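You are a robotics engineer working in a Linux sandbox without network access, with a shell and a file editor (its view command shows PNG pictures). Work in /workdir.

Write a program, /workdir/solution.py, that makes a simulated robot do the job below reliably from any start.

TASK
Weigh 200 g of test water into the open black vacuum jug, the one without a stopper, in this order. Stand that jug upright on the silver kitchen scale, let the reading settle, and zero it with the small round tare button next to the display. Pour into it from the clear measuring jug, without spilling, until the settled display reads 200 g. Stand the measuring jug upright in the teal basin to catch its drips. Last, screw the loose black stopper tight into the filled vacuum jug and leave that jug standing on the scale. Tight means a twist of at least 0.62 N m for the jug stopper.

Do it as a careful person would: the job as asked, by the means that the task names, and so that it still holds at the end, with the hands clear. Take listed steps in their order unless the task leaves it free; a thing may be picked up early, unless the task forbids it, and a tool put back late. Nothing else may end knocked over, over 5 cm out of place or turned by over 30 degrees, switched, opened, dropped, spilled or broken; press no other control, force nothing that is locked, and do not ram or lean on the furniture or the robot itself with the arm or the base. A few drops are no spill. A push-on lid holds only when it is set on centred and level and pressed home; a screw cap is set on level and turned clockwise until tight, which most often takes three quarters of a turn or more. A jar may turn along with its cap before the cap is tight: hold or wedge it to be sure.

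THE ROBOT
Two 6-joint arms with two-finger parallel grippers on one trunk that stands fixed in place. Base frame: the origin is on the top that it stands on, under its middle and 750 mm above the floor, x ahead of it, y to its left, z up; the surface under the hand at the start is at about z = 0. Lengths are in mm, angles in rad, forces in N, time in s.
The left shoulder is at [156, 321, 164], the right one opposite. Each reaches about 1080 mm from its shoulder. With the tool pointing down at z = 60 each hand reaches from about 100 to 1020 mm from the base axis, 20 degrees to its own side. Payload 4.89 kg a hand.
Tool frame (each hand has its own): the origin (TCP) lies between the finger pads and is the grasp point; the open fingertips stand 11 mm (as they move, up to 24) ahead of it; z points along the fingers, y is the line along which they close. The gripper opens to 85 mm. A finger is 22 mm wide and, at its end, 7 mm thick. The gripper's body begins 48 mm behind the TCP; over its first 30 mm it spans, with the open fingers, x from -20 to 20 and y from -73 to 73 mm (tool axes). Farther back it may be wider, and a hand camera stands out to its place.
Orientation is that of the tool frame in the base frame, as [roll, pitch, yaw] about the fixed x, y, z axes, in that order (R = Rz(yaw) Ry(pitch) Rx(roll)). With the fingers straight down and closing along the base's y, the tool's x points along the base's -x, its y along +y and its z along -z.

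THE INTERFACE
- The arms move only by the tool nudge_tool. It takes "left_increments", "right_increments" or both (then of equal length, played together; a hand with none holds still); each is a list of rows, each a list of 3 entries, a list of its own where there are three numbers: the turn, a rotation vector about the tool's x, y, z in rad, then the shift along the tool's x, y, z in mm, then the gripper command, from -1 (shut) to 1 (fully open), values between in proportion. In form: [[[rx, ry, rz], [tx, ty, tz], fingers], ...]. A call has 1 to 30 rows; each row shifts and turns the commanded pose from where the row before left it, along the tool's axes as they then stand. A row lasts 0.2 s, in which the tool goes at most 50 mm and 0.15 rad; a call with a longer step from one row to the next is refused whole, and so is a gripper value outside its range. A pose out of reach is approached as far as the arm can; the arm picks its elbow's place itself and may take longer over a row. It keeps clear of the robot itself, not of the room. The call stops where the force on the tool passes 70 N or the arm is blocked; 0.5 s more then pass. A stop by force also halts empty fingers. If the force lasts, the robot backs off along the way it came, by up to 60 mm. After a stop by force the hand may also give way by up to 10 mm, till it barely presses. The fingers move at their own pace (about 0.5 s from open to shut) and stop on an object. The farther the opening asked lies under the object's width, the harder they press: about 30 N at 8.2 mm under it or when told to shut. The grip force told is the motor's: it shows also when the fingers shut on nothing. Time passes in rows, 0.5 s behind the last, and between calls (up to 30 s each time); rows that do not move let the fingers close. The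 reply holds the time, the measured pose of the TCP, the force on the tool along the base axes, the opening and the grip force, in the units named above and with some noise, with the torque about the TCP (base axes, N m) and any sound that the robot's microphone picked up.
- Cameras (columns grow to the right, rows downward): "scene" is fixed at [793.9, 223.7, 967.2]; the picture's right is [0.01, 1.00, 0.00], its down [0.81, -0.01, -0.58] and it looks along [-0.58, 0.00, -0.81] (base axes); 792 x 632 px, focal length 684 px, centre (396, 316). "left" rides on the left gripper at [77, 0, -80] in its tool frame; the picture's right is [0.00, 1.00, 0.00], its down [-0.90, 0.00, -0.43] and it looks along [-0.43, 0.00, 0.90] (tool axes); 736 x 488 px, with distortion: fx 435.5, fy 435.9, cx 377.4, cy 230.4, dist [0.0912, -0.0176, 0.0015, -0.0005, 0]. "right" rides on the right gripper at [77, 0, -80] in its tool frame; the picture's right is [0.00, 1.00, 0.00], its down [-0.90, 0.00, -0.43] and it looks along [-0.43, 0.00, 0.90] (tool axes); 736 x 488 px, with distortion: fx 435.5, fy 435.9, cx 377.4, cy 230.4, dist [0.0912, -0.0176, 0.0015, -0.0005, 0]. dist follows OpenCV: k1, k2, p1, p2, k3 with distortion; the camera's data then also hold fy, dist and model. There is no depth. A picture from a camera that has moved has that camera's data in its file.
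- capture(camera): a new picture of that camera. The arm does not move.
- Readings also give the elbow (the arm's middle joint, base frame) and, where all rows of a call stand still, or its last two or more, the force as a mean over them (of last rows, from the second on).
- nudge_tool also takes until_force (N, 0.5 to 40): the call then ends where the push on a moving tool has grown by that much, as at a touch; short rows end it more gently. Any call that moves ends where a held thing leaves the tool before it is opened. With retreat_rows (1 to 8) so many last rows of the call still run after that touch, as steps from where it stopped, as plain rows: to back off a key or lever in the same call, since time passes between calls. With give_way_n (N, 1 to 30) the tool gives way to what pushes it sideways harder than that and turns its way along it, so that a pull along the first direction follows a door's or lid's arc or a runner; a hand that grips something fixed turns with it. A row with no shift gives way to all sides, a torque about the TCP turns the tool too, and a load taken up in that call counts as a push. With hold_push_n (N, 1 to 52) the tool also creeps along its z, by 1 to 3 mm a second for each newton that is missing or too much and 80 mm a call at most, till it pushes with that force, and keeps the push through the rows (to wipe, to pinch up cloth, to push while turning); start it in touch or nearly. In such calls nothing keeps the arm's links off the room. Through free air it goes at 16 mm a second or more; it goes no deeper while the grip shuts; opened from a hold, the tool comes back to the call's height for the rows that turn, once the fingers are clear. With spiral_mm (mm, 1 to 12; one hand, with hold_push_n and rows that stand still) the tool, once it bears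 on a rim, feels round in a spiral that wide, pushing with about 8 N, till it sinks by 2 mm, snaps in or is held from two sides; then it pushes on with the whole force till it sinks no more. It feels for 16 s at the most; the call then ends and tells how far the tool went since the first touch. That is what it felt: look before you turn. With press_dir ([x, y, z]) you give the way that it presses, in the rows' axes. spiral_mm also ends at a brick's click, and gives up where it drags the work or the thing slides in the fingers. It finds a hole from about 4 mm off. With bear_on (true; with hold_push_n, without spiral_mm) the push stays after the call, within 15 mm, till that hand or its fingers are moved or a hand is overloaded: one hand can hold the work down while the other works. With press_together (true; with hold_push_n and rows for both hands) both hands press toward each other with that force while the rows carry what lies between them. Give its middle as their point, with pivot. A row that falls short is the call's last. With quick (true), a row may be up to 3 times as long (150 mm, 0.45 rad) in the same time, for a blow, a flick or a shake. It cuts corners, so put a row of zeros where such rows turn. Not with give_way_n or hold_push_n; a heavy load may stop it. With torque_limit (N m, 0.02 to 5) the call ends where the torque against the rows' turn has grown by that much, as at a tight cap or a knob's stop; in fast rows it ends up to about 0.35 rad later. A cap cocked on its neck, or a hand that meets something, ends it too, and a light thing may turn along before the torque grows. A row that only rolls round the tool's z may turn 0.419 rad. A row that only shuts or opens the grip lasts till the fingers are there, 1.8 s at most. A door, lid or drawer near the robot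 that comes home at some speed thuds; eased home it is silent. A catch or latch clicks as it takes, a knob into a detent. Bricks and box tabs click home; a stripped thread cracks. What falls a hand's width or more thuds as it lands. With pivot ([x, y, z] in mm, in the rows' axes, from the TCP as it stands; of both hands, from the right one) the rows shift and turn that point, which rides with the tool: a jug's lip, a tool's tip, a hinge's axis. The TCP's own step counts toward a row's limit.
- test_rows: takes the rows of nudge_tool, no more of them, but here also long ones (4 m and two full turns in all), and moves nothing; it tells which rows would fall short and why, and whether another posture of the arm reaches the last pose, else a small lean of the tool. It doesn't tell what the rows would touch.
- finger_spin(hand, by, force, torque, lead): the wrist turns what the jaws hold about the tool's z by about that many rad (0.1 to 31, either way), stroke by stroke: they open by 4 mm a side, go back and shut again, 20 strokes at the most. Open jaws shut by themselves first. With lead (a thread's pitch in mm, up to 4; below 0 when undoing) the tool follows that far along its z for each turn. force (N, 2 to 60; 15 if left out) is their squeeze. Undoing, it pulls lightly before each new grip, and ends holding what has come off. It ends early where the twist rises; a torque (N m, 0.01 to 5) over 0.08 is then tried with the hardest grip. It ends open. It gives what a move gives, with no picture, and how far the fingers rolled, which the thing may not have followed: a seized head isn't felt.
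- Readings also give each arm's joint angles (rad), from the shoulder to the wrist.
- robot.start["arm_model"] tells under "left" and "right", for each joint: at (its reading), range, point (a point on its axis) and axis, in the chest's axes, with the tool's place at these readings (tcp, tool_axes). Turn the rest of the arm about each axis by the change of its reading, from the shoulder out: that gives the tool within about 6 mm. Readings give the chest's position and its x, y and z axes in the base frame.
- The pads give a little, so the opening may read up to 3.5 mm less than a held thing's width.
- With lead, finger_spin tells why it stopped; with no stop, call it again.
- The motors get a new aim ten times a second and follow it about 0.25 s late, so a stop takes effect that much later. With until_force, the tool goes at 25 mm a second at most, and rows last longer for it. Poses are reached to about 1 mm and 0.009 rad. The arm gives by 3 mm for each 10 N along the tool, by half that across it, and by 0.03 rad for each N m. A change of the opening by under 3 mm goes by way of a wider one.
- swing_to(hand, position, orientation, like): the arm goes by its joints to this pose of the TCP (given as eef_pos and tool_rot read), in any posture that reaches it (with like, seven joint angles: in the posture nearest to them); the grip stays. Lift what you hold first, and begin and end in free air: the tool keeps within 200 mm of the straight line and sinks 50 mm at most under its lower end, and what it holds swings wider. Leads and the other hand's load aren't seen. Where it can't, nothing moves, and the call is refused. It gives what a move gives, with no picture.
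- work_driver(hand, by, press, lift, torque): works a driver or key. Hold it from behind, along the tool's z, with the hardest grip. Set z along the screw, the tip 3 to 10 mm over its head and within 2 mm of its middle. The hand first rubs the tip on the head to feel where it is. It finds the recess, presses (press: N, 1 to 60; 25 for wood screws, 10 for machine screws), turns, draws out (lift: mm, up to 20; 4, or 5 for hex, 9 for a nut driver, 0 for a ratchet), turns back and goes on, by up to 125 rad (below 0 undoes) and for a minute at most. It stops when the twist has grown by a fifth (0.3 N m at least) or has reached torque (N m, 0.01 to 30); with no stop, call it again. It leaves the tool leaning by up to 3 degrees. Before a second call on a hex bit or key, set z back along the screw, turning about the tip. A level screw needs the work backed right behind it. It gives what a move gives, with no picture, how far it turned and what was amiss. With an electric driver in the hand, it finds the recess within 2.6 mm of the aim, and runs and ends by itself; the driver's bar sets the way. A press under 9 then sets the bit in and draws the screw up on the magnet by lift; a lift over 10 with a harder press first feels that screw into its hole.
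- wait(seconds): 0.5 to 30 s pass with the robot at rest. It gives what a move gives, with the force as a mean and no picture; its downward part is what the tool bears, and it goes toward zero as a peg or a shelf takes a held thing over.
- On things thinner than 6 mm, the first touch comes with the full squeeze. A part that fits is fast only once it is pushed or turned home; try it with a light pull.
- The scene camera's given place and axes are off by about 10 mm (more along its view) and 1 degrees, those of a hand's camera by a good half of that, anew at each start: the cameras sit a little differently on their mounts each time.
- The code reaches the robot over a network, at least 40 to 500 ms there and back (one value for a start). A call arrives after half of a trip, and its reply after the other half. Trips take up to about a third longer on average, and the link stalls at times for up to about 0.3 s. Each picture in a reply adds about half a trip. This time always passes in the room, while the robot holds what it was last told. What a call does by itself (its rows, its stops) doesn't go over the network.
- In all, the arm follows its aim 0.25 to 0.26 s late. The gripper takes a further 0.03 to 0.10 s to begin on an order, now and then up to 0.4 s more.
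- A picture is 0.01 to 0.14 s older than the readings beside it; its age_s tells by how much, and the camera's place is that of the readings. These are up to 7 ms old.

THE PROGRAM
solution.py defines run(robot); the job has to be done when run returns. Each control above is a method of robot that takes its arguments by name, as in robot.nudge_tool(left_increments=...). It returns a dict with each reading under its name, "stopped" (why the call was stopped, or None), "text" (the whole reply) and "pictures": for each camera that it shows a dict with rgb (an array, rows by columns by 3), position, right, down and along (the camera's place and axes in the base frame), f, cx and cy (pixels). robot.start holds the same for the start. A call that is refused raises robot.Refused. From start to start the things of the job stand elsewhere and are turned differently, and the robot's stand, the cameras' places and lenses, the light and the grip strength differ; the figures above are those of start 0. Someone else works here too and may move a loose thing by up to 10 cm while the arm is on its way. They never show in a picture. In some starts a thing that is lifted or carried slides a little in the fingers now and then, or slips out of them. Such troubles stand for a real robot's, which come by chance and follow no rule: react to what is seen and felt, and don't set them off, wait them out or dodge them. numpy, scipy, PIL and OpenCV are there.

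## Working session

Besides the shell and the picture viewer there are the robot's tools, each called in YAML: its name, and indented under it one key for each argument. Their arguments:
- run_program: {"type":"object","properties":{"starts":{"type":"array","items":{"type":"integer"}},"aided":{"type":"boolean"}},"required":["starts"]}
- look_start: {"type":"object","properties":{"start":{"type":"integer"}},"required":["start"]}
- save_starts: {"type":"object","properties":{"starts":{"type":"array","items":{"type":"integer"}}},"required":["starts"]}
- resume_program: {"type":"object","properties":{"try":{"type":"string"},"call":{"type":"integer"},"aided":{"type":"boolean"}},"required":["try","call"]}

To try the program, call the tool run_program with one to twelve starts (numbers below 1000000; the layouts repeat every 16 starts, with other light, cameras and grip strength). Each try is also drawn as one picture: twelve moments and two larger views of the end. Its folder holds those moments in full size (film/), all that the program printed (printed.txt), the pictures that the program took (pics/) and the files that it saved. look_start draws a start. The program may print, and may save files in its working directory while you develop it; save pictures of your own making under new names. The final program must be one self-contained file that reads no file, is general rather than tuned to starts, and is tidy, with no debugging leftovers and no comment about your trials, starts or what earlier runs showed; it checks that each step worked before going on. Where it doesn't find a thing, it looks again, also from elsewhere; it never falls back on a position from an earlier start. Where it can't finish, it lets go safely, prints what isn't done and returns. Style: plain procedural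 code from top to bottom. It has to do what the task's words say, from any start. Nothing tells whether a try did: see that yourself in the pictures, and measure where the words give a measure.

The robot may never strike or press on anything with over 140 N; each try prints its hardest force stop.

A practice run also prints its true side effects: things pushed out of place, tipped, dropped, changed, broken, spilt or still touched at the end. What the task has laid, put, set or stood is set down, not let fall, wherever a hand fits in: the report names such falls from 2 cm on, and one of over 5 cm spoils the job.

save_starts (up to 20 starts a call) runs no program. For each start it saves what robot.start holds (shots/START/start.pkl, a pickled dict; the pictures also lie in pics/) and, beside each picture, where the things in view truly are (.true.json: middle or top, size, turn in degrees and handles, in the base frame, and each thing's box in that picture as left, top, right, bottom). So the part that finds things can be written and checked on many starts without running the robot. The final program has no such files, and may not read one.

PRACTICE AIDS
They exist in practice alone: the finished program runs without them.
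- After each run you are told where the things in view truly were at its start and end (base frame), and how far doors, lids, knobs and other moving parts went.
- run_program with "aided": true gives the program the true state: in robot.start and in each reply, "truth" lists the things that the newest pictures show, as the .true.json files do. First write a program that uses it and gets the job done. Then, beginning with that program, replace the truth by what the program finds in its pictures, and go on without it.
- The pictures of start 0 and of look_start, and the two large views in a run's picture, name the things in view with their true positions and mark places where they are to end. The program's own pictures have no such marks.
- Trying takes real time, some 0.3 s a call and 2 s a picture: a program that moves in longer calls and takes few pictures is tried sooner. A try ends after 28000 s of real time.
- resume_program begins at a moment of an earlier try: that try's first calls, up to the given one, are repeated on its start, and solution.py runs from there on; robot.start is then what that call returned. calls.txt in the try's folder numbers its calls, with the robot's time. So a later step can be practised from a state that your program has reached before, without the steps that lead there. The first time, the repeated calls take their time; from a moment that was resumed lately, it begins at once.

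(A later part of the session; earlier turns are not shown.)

```bash
cd /workdir; cat src/b_vision.py
```

```text
# ---------------------------------------------------------------- cameras

def look(hand, settle=0.7):
    """A new picture of a hand's camera, taken once the arm has come to rest."""
    if settle:
        wait(settle)
    picture = bot.robot.capture(camera=hand)["pictures"][hand]
    lens = np.array([[picture["f"], 0, picture["cx"]], [0, picture.get("fy", picture["f"]), picture["cy"]], [0, 0, 1]])
    return SimpleNamespace(hand=hand, rgb=np.ascontiguousarray(picture["rgb"]), given=given_pose(picture), lens=lens,
                           distortion=np.array(picture.get("dist", np.zeros(5)), float), width=width(hand),
                           load=bot.load[hand], edges=None, ink=None,
                           blinds=blinds({side: joint_angles(side) for side in REST}))


def blinds(postures):
    """What may hide the scale, as balls: the arms in these postures, the mast's bracket and the vacuum jug."""
    corners = block(np.add(BRACKET[0], 8), np.add(BRACKET[1], -8))
    balls = [arm_balls(hand, angles)[:-3] for hand, angles in postures.items()]
    balls.append(np.c_[corners, np.full(len(corners), 12)])
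    if "jug" in bot.places:
        pose = compose(bot.aim["left"], bot.load["left"].pose) if bot.load["left"] else frame(bot.places["jug"])
        spine = [(0, 0, 50, 68), (0, 0, 80, 67), (0, 0, 110, 62), (0, 0, 145, 55), (0, 0, 180, 44)]
        balls.append(np.array([(*carried(pose, ball[:3]), ball[3]) for ball in spine]))
    return np.vstack(balls)


def sight_gaps(eye, points, balls):
    """By how much the line of sight to each point misses the nearest ball."""
    rays, middles = points - eye, balls[:, :3] - eye
    lengths = np.linalg.norm(rays, axis=1)
    along = middles @ rays.T / lengths
    nearest = np.clip(along, 0, lengths)
    return (np.sqrt((middles ** 2).sum(axis=1)[:, None] - nearest * (2 * along - nearest)) - balls[:, 3:]).min(axis=0)


def tool_pose(shot):
    return compose(shot.given, inverse(bot.mount[shot.hand]))


def camera(shot):
    return compose(shot.given, bot.correction[shot.hand])


def project(shot, points):
    """Columns and rows at which points show in a picture, and whether they lie within it."""
    x, y, z = np.moveaxis(seen_from(camera(shot), points), -1, 0)
    x, y = x / np.maximum(z, 1), y / np.maximum(z, 1)
    square = np.minimum(x * x + y * y, 2)
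    k1, k2, p1, p2, k3 = shot.distortion
    stretch = 1 + square * (k1 + square * (k2 + square * k3))
    column = (x * stretch + 2 * p1 * x * y + p2 * (square + 2 * x * x)) * shot.lens[0, 0] + shot.lens[0, 2]
    row = (y * stretch + 2 * p2 * x * y + p1 * (square + 2 * y * y)) * shot.lens[1, 1] + shot.lens[1, 2]
    rows, columns = shot.rgb.shape[:2]
    return column, row, (z > 1) & (column > 2) & (row > 2) & (column < columns - 3) & (row < rows - 3)


def sample(shot, image, points):
    """What an image, the size of the picture, holds at a grid of points; zero outside."""
    column, row, inside = project(shot, points)
    return cv2.remap(image, np.where(inside, column, -9).astype(np.float32), row.astype(np.float32), cv2.INTER_LINEAR)


def correlation(image, pattern):
    return cv2.matchTemplate(image, pattern, cv2.TM_CCOEFF_NORMED)


def bench_grid(step):
    x, y = np.meshgrid(np.arange(*BENCH[0], step), np.arange(*BENCH[1], step), indexing="ij")
    return np.stack([x, y, np.zeros(x.shape)], axis=-1)


def bare_bench(shot):
    """Where a picture shows the green of the bench."""
    red, green, blue = cv2.split(cv2.GaussianBlur(shot.rgb.astype(np.float32), (0, 0), 1.5))
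    return ((green > 1.1 * red) & (green > 1.06 * blue) & (green > 25)).astype(np.float32)


def bench_matches(shots, reach, step=1.25, half=18):
    """Pairs of places at which two pictures put the same patch of the bench's grain."""
    grid, plans = bench_grid(step), []
    for shot in shots:
        grey = np.log(cv2.cvtColor(shot.rgb, cv2.COLOR_RGB2GRAY).astype(np.float32) + 10)
        bare = cv2.erode(bare_bench(shot), np.ones((7, 7)))
        around = cv2.GaussianBlur(grey * bare, (0, 0), 5) / (cv2.GaussianBlur(bare, (0, 0), 5) + 1e-3)
        grain = np.clip(cv2.GaussianBlur(grey, (0, 0), 0.8) - around, -0.1, 0.1) * bare
        plans.append((sample(shot, grain, grid), cv2.blur(sample(shot, bare, grid), (2 * half + 1,) * 2) > 0.85))
    wide, matches = half + int(reach / step), []
    for a, b in combinations(range(len(shots)), 2):
        both = (plans[a][1] & plans[b][1])[wide:-wide:12, wide:-wide:12]
        for i, j in np.argwhere(both) * 12 + wide:
            scores = correlation(plans[b][0][i - wide:i + wide + 1, j - wide:j + wide + 1],
                                 plans[a][0][i - half:i + half + 1, j - half:j + half + 1])
            _, best, _, (column, row) = cv2.minMaxLoc(scores)
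            if best > 0.6 and 0 < min(row, column) and max(row, column) < len(scores) - 1:
                lines = scores[row - 1:row + 2, column], scores[row, column - 1:column + 2]
                fine = [(line[0] - line[2]) / (2 * (line[0] - 2 * line[1] + line[2]) - 1e-9) for line in lines]
                shift = np.r_[np.add((row, column), fine) - wide + half, 0] * step
                matches.append((a, b, grid[i, j], grid[i, j] + shift))
    return matches


def calibrate(hand, shots):
    """Find how the camera really sits on the hand: all its pictures must agree about the bench."""
    def on_bench(change, given, rays):
        position = given[0] + given[1] @ change[:3]
        rays = np.einsum("nij,nj->ni", given[1] @ turn(change[3:] / 500), rays)
        return position[:, :2] - rays[:, :2] * position[:, 2:] / rays[:, 2:]

    def misfit(change, ends, scatter):
        return np.r_[(on_bench(change, *ends[0]) - on_bench(change, *ends[1])).ravel(), change * scatter / 10]

    change = np.zeros(6)
    for reach, scatter in ((26, 1.0), (5, 0.3)):
        matches = bench_matches(shots, reach)
        if len(matches) < 30:
            raise Setback(f"the {hand} camera shows too little to be calibrated")
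        ends = []
        for k in (0, 1):
            given = [np.array([shots[match[k]].given[part] for match in matches]) for part in (0, 1)]
            ends.append((given, np.array([seen_from(camera(shots[match[k]]), match[k + 2]) for match in matches])))
        change = least_squares(misfit, change, args=(ends, scatter), loss="cauchy", f_scale=scatter).x
        bot.correction[hand] = change[:3], turn(change[3:] / 500)


def looking(hand, eye, targets):
    """The tool's pose at which its camera is at the eye and has the targets in the middle of its view."""
    along = unit(sum(unit(target - eye) for target in targets))
    right = unit(np.cross(UP, along))
    return compose((eye, np.stack([right, np.cross(along, right), along], axis=1)), inverse(bot.mount[hand]))


def viewpoint(hand, target, distance, towards, pitch, also=()):
    """The tool's pose at which its camera sees the target along a heading, pitched down."""
    eye = target - distance * (heading(towards) * cos(pitch) - UP * sin(pitch))
    return looking(hand, eye, [target, *also])


# ---------------------------------------------------------------- finding things

def edge_field(rgb):
    """For each pixel, how clear an edge it lies on and which way that runs, as a complex number of twice its angle."""
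    image = cv2.GaussianBlur(np.log(rgb.astype(np.float32) + 20), (0, 0), 0.9)
    down, across = np.gradient(image, axis=(0, 1))
    field = blurred(((down - 1j * across) ** 2).sum(axis=2), 1.0)
    strength = np.sqrt(np.abs(field))
    strongest = cv2.blur(cv2.dilate(strength, np.ones((7, 7))), (5, 5))
    return field / (strength + 1e-6) / (strongest + 0.012)


def blurred(field, sigma):
    pair = np.ascontiguousarray(field, np.complex64).view(np.float32).reshape(*field.shape, 2)
    return cv2.GaussianBlur(pair, (0, 0), sigma).view(np.complex64)[..., 0]


def hidden_by_hand(shot):
    """Where the fingers, and a black thing between them, hide the view."""
    half, tip = shot.width / 2, fingertip(shot.width)
    boxes = [((-12, half - 1, -30), (12, half + 10, tip + 1)), ((-14, half + 1, -55), (15, half + 22, tip - 30)),
             ((-20, 0, -70), (20, 75, -42))]
    solids = [block(*box) * (1, side, 1) for box in boxes for side in (-1, 1)]
    if shot.load and shot.load.name != "measure":
        body = np.vstack([ring(radius + 2, height, 12) for radius, height in OUTLINE[shot.load.name]])
        solids.append(carried(shot.load.pose, body))
    mask = np.zeros(shot.rgb.shape[:2], np.uint8)
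    for solid in solids:
        column, row, _ = project(shot, carried(tool_pose(shot), solid))
        cv2.fillConvexPoly(mask, cv2.convexHull(np.c_[column, row].astype(np.int32)), 1)
    return mask > 0


def edges_along(shot, points, tangents, blur):
    """The edges at points of a picture, turned so that those along the tangents are real and positive.

    The blur is in mm at the points. Points out of view give NaN.
    """
    if shot.edges is None:
        shot.edges, shot.hidden = {0: edge_field(shot.rgb)}, hidden_by_hand(shot)
        shot.edges[0][shot.hidden] = 0
    level = int(round(blur * shot.lens[0, 0] / np.abs(camera(shot)[0][2] - points[..., 2]).mean()))
    if level not in shot.edges:
        shot.edges[level] = blurred(shot.edges[0], level)
    column, row, inside = project(shot, points)
    ahead = project(shot, points + tangents)
    way = ahead[0] - column + 1j * (ahead[1] - row)
    pair = cv2.remap(shot.edges[level][..., None].view(np.float32), np.atleast_2d(column).astype(np.float32),
                     np.atleast_2d(row).astype(np.float32), cv2.INTER_LINEAR)
    along = pair.view(np.complex64).reshape(way.shape) * np.conj(way / (np.abs(way) + 1e-9)) ** 2
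    inside &= ~shot.hidden[np.where(inside, row, 0).astype(int), np.where(inside, column, 0).astype(int)]
    return np.where(inside, along, np.nan)


def with_tangents(line):
    tangents = np.gradient(line, axis=0)
    return np.c_[line, tangents / np.linalg.norm(tangents, axis=1, keepdims=True)]


def rounded_box(middle, half_x, half_y, radius, step):
    corners = [np.add(middle, (x * (half_x - radius), y * (half_y - radius), 0)) + radius * heading(k * pi / 2 + a)
               for k, (x, y) in enumerate([(1, 1), (-1, 1), (-1, -1), (1, -1)]) for a in np.linspace(0, pi / 2, 5)]
    return along_line(corners + corners[:1], step)


@cache
def fixed_lines(name):
    """The edges that a thing shows from every side, as points with tangents."""
    lines = [ring(radius, height, min(radius / 4, 5)) for radius, height in RINGS[name]]
    if name == "scale":
        lines += [rounded_box(PLATE, *PLATE_HALVES, 17, 7), rounded_box(DISPLAY, *DISPLAY_HALVES, 0.5, 4)]
    if name == "jug":
        spout = along_line([(-35, 16, 198), (-46, 13.5, 199), (-60, 6, 200), (-60.5, 0, 200)], 2.5)
        lines += [spout * (1, side, 1) for side in (-1, 1)]
    if name == "measure":
        rim = lines[0]
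        rim[:, :2] *= 1 + 0.185 * np.exp(-(np.arctan2(rim[:, 1:2], -rim[:, :1]) / 0.33) ** 2)
    return np.vstack([with_tangents(line) for line in lines])


def outline(name, eye):
    """The edges that a thing shows to an eye, both in its own frame, as points with tangents."""
    lines = [fixed_lines(name)]
    if name in HANDLE:
        radius, height, spread, rise = with_tangents(along_line(OUTLINE[name], 6)).T
        bearing = (radius + spread / np.maximum(rise, 0.2) * (eye[2] - height)) / max(np.hypot(*eye[:2]), 1)
        for side in (-1, 1):
            angle = np.arctan2(eye[1], eye[0]) + side * np.arccos(np.clip(bearing, -1, 1))
            x, y = cos(angle), sin(angle)
            wall = np.stack([radius * x, radius * y, height, spread * x, spread * y, rise], axis=1)
            lines.append(wall[(np.abs(bearing) < 1) & (height < 180)])
        bar = with_tangents(np.insert(along_line(HANDLE[name], 3.5), 1, 0, axis=1))
        across = np.cross(bar[:, 3:], eye - bar[:, :3]) * HANDLE_HALVES[name]
        across *= HANDLE_HALVES[name] / np.linalg.norm(across, axis=1, keepdims=True)
        lines += [np.c_[bar[:, :3] + side * across, bar[:, 3:]] for side in (-1, 1)]
    lines = np.vstack(lines)
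    if name == "jug":
        radius, height = along_line(OUTLINE[name], 12).T
        share = (height - lines[:, 2:3]) / (eye[2] - lines[:, 2:3])
        rays = lines[:, None, :2] + share[..., None] * (eye[:2] - lines[:, None, :2])
        lines = lines[~((np.linalg.norm(rays, axis=2) < radius - 1) & (share > 0) & (lines[:, 2:3] < 197)).any(axis=1)]
    return lines


def edge_marks(shot, lines, pose, blur, blinded=False):
    """How many points of the lines have an edge of the picture along them, and how many are in view.

    A point counts the less, the more its line is foreshortened.
    """
    eye, points, tangents = camera(shot)[0], carried(pose, lines[:, :3]), lines[:, 3:] @ pose[1].T
    along = edges_along(shot, points, tangents, blur)
    seen = np.isfinite(along) & (sight_gaps(eye, points, shot.blinds) > 0 if blinded else True)
    along, rays = along[seen], points[seen] - eye
    weights = np.sqrt(np.abs(1 - (rays * tangents[seen]).sum(axis=1) ** 2 / (rays ** 2).sum(axis=1)))
    return np.array([weights @ (np.maximum(along.real, 0) ** 4 / (np.abs(along) + 1e-6) ** 3), weights.sum()])


def likeness(name, shots, pose, blur=0.0):
    """How well the pictures show the edges of a thing in this pose: in sum over what chance gives, and from 0 to 1."""
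    outlines = [outline(name, seen_from(pose, camera(shot)[0])) for shot in shots]
    hits, count = sum(edge_marks(shot, lines, pose, blur, name == "scale") for shot, lines in zip(shots, outlines))
    return hits - count * (0.06 if blur else 0.12), hits / max(count, 0.4 * len(outlines[-1]))


def polish(score, pose, freedoms, blurs=(2.0, 0.0), tolerance=0.1):
    """The best scoring pose near the given one. The freedoms are its own shifts (0 to 2) and turns (3 to 5)."""
    def changed(amounts):
        change = np.zeros(6)
        change[freedoms] = amounts
        return compose(pose, (change[:3], turn(change[3:] / 80)))

    amounts = np.zeros(len(freedoms))
    for blur in blurs:
        simplex = amounts + np.vstack([np.zeros(len(freedoms)), np.eye(len(freedoms)) * (blur + 0.8)])
        options = dict(initial_simplex=simplex, xatol=tolerance + blur / 5, fatol=np.inf, maxfev=40 * len(freedoms))
        amounts = minimize(lambda a: -score(changed(a), blur)[0], amounts, method="Nelder-Mead", options=options).x
    return changed(amounts)


def ring_peaks(name, shots, grid, count):
    """The places of a grid at which the pictures best show a thing's rings."""
    step, votes = grid[1, 0, 0] - grid[0, 0, 0], 0
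    for radius, height in RINGS[name][:2]:
        views = np.array([edges_along(shot, grid + height * UP, heading(0), 0.6 * step) for shot in shots])
        plan = np.conj(np.nansum(views, axis=0)) / (np.isfinite(views).sum(axis=0) + 0.5)
        half = int(radius / step) + 2
        x, y = np.mgrid[-half:half + 1, -half:half + 1] * step
        band = np.maximum(0, 1 - np.abs(np.hypot(x, y) - radius) / step)
        votes = votes + fftconvolve(plan, -band / band.sum() * np.exp(-2j * np.arctan2(y, x)), mode="same").real
    peaks = np.argwhere(votes == cv2.dilate(votes, np.ones((7, 7))))
    return [grid[i, j] for i, j in sorted(peaks, key=lambda peak: -votes[tuple(peak)])[:count]]


def best_place(name, shots, last=None, reach=None):
    """Where the pictures best show a thing, within reach of its last place or anywhere on the bench, and how well."""
    def rough(pose):
        return likeness(name, shots, pose, 3.0)[0]

    if reach is None:
        spots = ring_peaks(name, shots, bench_grid(2.0), 24 if name == "scale" else 6)
    else:
        span = np.arange(-reach - RINGS[name][0][0], reach + RINGS[name][0][0], 2.0)
        grid = last[:3] + np.stack(np.meshgrid(span, span, [0.0], indexing="ij"), axis=-1)[:, :, 0]
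        spots = [spot for spot in ring_peaks(name, shots, grid, 8) if np.linalg.norm(spot - last[:3]) < reach][:4]
    if name not in (*HANDLE, "scale"):
        angles, freedoms = [0.0 if last is None else last[3]], [0, 1]
    elif reach is not None and reach <= NEARBY:
        angles, freedoms = last[3] + radians([-12, -6, 0, 6, 12]), [0, 1, 5]
    else:
        angles, freedoms = np.linspace(-pi, pi, 60, endpoint=False), [0, 1, 5]
    guesses = [max((frame(np.r_[spot, angle]) for angle in angles), key=rough) for spot in spots]
    guesses = sorted(guesses, key=rough, reverse=True)[:3] + ([] if reach is None else [frame(last)])
    fits = [polish(partial(likeness, name, shots), guess, freedoms) for guess in guesses]
    best = max(fits, key=lambda pose: likeness(name, shots, pose)[0])
    return place_of(best), likeness(name, shots, best)[1]


def best_stance(shots, place):
    """The pose, upright or not, that best fits the vacuum jug with its mouth about over the place, and how well."""
    mouth = JUG_TOP * UP, np.eye(3)

    def score(pose, blur=0.0):
        return likeness("jug", shots, compose(pose, inverse(mouth)), blur)

    position, rotation = compose(frame(place), mouth)
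    guesses = [(position + rise * UP, turn(lean * heading(towards)) @ rotation)
               for rise in (0, 12) for lean in radians([8, 14]) for towards in radians(range(0, 360, 30))]
    guesses = sorted(guesses, key=lambda pose: -score(pose, 3.0)[0])[:2]
    best = max((polish(score, guess, list(range(6)), (3.0, 1.5, 0.0)) for guess in guesses), key=score)
    return compose(best, inverse(mouth)), score(best)[1]


def jug_footing(shots, place, quality):
    """Tell whether the vacuum jug stands on the bench, on the pan or aslant on the scale's edge, and place it so."""
    near = np.all(np.abs(seen_from(frame(bot.places["scale"]), place[:3]) - PLATE)[:2] < np.add(PLATE_HALVES, 100))
    if near or place[2]:
        other, better = best_place("jug", shots, np.r_[place[:2], 0 if place[2] else PAN[2], place[3]], 2 * NEARBY)
        if better > quality + 0.02 or not near:
            place, quality = other, better
    stance, better = best_stance(shots, place) if near else (frame(place), quality)
    bot.aslant = stance if better > quality + 0.05 and tilt_of(stance) > 4 else None
    return place, better if bot.aslant else quality


def locate(name, shots, reach=None):
    """Take a thing's place from pictures. Tells whether they show it."""
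    place, quality = best_place(name, shots, bot.places.get(name), reach)
    if name == "jug" and len(shots) > 1 and "scale" in bot.places:
        place, quality = jug_footing(shots, place, quality)
    seen = quality >= GOOD_FIT[name] * (0.85 if reach == NEARBY else 1)
    if seen:
        bot.places[name] = place
    return seen


def overview(hand, skew=0):
    """Pictures of a hand's half of the bench."""
    shots = []
    for target, towards, pitch in OVERVIEWS[hand]:
        if try_travel(hand, viewpoint(hand, (*target, 0), 560, radians(towards + skew), radians(pitch))):
            shots.append(look(hand))
    return shots


def find(hand, name, sides=(0, 50, -50, 90, 130)):
    """Fix a thing's place from two sides. If it is not about where it was, search the bench for it."""
    height, distance = SIGHT[name]
    for search in (False, True):
        if search and not locate(name, overview(hand, 25)):
            break
        shots = []
        for side in sides:
            target = on_thing(bot.places[name], PAN if name == "scale" else height * UP)
            if try_travel(hand, viewpoint(hand, target, distance, radians(side), radians(66))):
                shots.append(look(hand))
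                if len(shots) > 1 and locate(name, shots[-2:], FAR):
                    return bot.places[name]
        if len(shots) == 1 and locate(name, shots, FAR):
            return bot.places[name]
    raise Setback(f"the {WORDS[name]} is not to be seen")


def confirm(hand, name, tolerance=6.0):
    """Check from where the hand is that a thing still stands at its place, unless that is hidden, and refine it."""
    before, shot, lines = bot.places[name], look(hand), fixed_lines(name)
    if name == "scale" and edge_marks(shot, lines, frame(before), 0, True)[1] < 0.3 * len(lines):
        return before
    if not locate(name, [shot], NEARBY):
        raise Setback(f"the {WORDS[name]} is no longer where it was")
    change = bot.places[name] - before
    if np.linalg.norm(change[:2]) > tolerance or abs(wrap(change[3])) > radians(1.5 * tolerance):
        raise Setback(f"the {WORDS[name]} has been moved")
    return bot.places[name]


@cache
def wall_patch(lowest, first, last):
    """A patch of the measuring jug's wall between two angles in degrees: its points, their heights and their angles."""
    height, angle = np.mgrid[lowest:130:0.5, first:last:0.5]
    radius = np.interp(height, *np.transpose(OUTLINE["measure"])[::-1])
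    return np.stack([radius * cos(radians(angle)), radius * sin(radians(angle)), height], axis=-1), height, angle


@cache
def tick_pattern():
    """A patch of the measuring jug's wall, and where the red ticks lie on it."""
    wall, height, angle = wall_patch(60, -120, -91)
    ink = sum((np.abs(height - z) < 0.8) & (first < angle) & (angle < last) for z, first, last in TICKS)
    return wall, ink[5:-5].astype(np.float32)


def load_likeness(name, shot, pose, blur=0.0):
    """The likeness of a thing in the fingers. Water distorts the measuring jug's foot, so its rim and ticks tell."""
    if name != "measure":
        return likeness(name, [shot], pose, blur)
    rim = np.vstack([with_tangents(ring(radius, MEASURE_LIP[2], 2)) for radius in MEASURE_RIM])
    wall, ink = tick_pattern()
    red, green, _ = cv2.split(np.log(sample(shot, shot.rgb, carried(pose, wall)) + np.float32(20)))
    redness = red - green
    ridges = np.clip(redness[5:-5] - np.maximum(redness[:-10], redness[10:]), 0, 0.12)
    ticks = correlation(*(cv2.GaussianBlur(image, (0, 0), 0.7 + blur) for image in (ridges, ink)))
    score = ticks[0, 0] + edge_marks(shot, rim, pose, blur / 2)[0] / (0.5 * len(rim))
    return score, score / 2


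def fit_load(hand, shot):
    """How a load lies in the fingers, by its shape.

    The right camera judges the left hand's load too, but from afar only its height and tilt.
    """
    load = bot.load[hand]
    if hand == "right":
        tool, freedoms, shifts = tool_pose(shot), [0, 1, 2, 4], (0, -4, 4, -8, 8)
    else:
        tool, freedoms, shifts = measured(hand), [2, 4], (0,)

    def score(slide, blur=0.0):
        return load_likeness(load.name, shot, compose(compose(tool, slide), load.pose), blur)

    def fit(angles, count):
        slides = [(np.array([x, 0.0, z]), turn([0, a, 0])) for x in shifts for z in (0, -4, 4, 8, 12) for a in angles]
        slides = slides[:1] + sorted(slides, key=lambda slide: -score(slide, 3.0)[0])[:count]
        return max((polish(score, slide, freedoms) for slide in slides), key=score)

    best = fit((0, -0.05, 0.05, -0.1, 0.1, -0.16, 0.16), 3)
    if load.name == "measure" and (score(best)[1] < SURE_HOLD or np.linalg.norm(turn_vector(best[1])) > 0.12):
        best = max(best, fit(np.arange(-0.95, 1.0, 0.06), 6), key=score)
    if score(best)[1] < GOOD_HOLD[load.name]:
        raise Setback(f"the {WORDS[load.name]} does not lie in the fingers as it should")
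    return compose(best, load.pose)


def red_print(shot, hold):
    """The red print on the measuring jug's wall, unrolled, if the jug lies so in the fingers."""
    if shot.ink is None:
        red, green, _ = cv2.split(np.log(shot.rgb + np.float32(20)))
        ridges = cv2.morphologyEx(cv2.GaussianBlur(red - green, (0, 0), 0.8), cv2.MORPH_TOPHAT, np.ones((9, 9)))
        shot.ink = np.clip(ridges - 0.03, 0, 0.2)
    return sample(shot, shot.ink, carried(compose(tool_pose(shot), hold), wall_patch(50, -116, -70)[0]))


def follow_print(load, shot):
    """How the measuring jug lies in the fingers, by the print as it was seen before: finer than by its shape."""
    def score(hold, blur=0.0):
        images = red_print(shot, hold), load.ink
        return correlation(*(cv2.GaussianBlur(image, (0, 0), 1 + 2 * blur) for image in images))[0]

    swings = [turn([0, angle, 0]) for angle in 0.04 * np.arange(-22, 23)]
    holds = [compose(load.pose, (MEASURE_HINGE - swing @ MEASURE_HINGE, swing)) for swing in swings]
    best = polish(score, max(holds, key=lambda hold: score(hold, 2.0)[0]), [0, 2, 4], (2.0, 0.0, 0.0), 0.01)
    return best if score(best)[0] > SURE_PRINT else None


def check_load(hand, settle=0.7, ignore=0.0):
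    """See how a load lies in the fingers, where it may slide or swing. Tells the change in mm, if over those to ignore."""
    load, shot = bot.load[hand], look("right", settle)
    shot.load = None
    hold = None if load.ink is None else follow_print(load, shot)
    if hold is None:
        hold = fit_load(hand, shot)
        if load.name == "measure":
            load.ink = red_print(shot, hold)
    points = surface(load.name, 20)
    change = np.linalg.norm(carried(hold, points) - carried(load.pose, points), axis=1).max()
    if change <= ignore:
        return 0.0
    load.pose = hold
    return change


# ---------------------------------------------------------------- the display

@cache
def glyphs():
    ink = np.array([[" .+#".index(mark) for mark in row] for row in TYPE], np.float32)
    return np.hsplit(cv2.GaussianBlur(cv2.resize(ink, None, fx=3, fy=3), (0, 0), 1.0), 11)


def read_display(shot):
    """The grams that the display shows in a picture, or None if they cannot be read."""
    grey = -cv2.cvtColor(shot.rgb, cv2.COLOR_RGB2GRAY).astype(np.float32)
    for count, pitch in ((3, 11.0), (2, 11.85), (1, 11.85)):
        middles = [k - (count + 0.6) / 2 for k in range(count)] + [(count + 0.5) / 2]
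        marks = []
        for middle in middles:
            down, right = np.mgrid[-30:31, -22.5:23] * pitch / 30
            points = DISPLAY + np.stack([2 - down, -right - middle * pitch, 0 * down], axis=-1)
            cell = sample(shot, grey, on_thing(bot.places["scale"], points))
            marks.append([cv2.dilate(correlation(cell, glyph), np.ones((3, 3))) for glyph in glyphs()])
        marks = np.array(marks).reshape(count + 1, 11, -1)
        marks = marks[:, :, (marks[:-1, :10].max(axis=1).sum(axis=0) + marks[-1, 10]).argmax()]
        ranked = np.sort(marks[:-1, :10], axis=1)
        if min(ranked[:, -1].min(), marks[-1, 10]) > 0.65 and (ranked[:, -1] - ranked[:, -2]).min() > 0.025:
            return int("".join(map(str, marks[:-1, :10].argmax(axis=1))))
    return None


def grams_shown():
    """Read the display with the left camera, which has to face it."""
    for _ in range(3):
        shot = look("left", 0)
        grams = read_display(shot)
        if grams is None and locate("scale", [shot], FAR):
            grams = read_display(shot)
        if grams is not None:
            return grams
        wait(0.5)
    raise Setback("the display cannot be read")


def settled_grams():
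    """The reading once it has stood still for two seconds."""
    readings = [grams_shown()]
    while len(readings) < 3 or len(set(readings[-3:])) > 1:
        if len(readings) > 12:
            return int(np.median(readings[-5:]))
        wait(0.8)
        readings.append(grams_shown())
    return readings[-1]


def face_display(other=None):
    """Bring the left camera to where it sees the display past the jug, and the jug's mouth as well."""
    scale, room, mouth = bot.places["scale"], obstacles(), on_thing(bot.places["jug"], JUG_TOP * UP)
    display = on_thing(scale, rounded_box(DISPLAY, *DISPLAY_HALVES, 0.5, 12))

    def rate(pose):
        angles = usual_posture("left", pose)
        if angles is None:
            return -1000.0
        sight = sight_gaps(compose(pose, bot.mount["left"])[0], display, blinds({"left": angles})).min()
        return min(room_at("left", [pose], room, other=other), 10 + 2 * sight)

    views = radians([(-60, 65), (-75, 60), (-45, 68), (-85, 55), (-30, 72), (-60, 75), (0, 75), (-90, 75)])
    options = [viewpoint("left", on_thing(scale, DISPLAY), distance, scale[3] + towards, pitch, [mouth])
               for distance in (370, 410, 450) for towards, pitch in views]
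    travel("left", roomiest(options, rate))
    if not locate("scale", [look("left")], FAR):
        raise Setback("the scale is not in sight")
```

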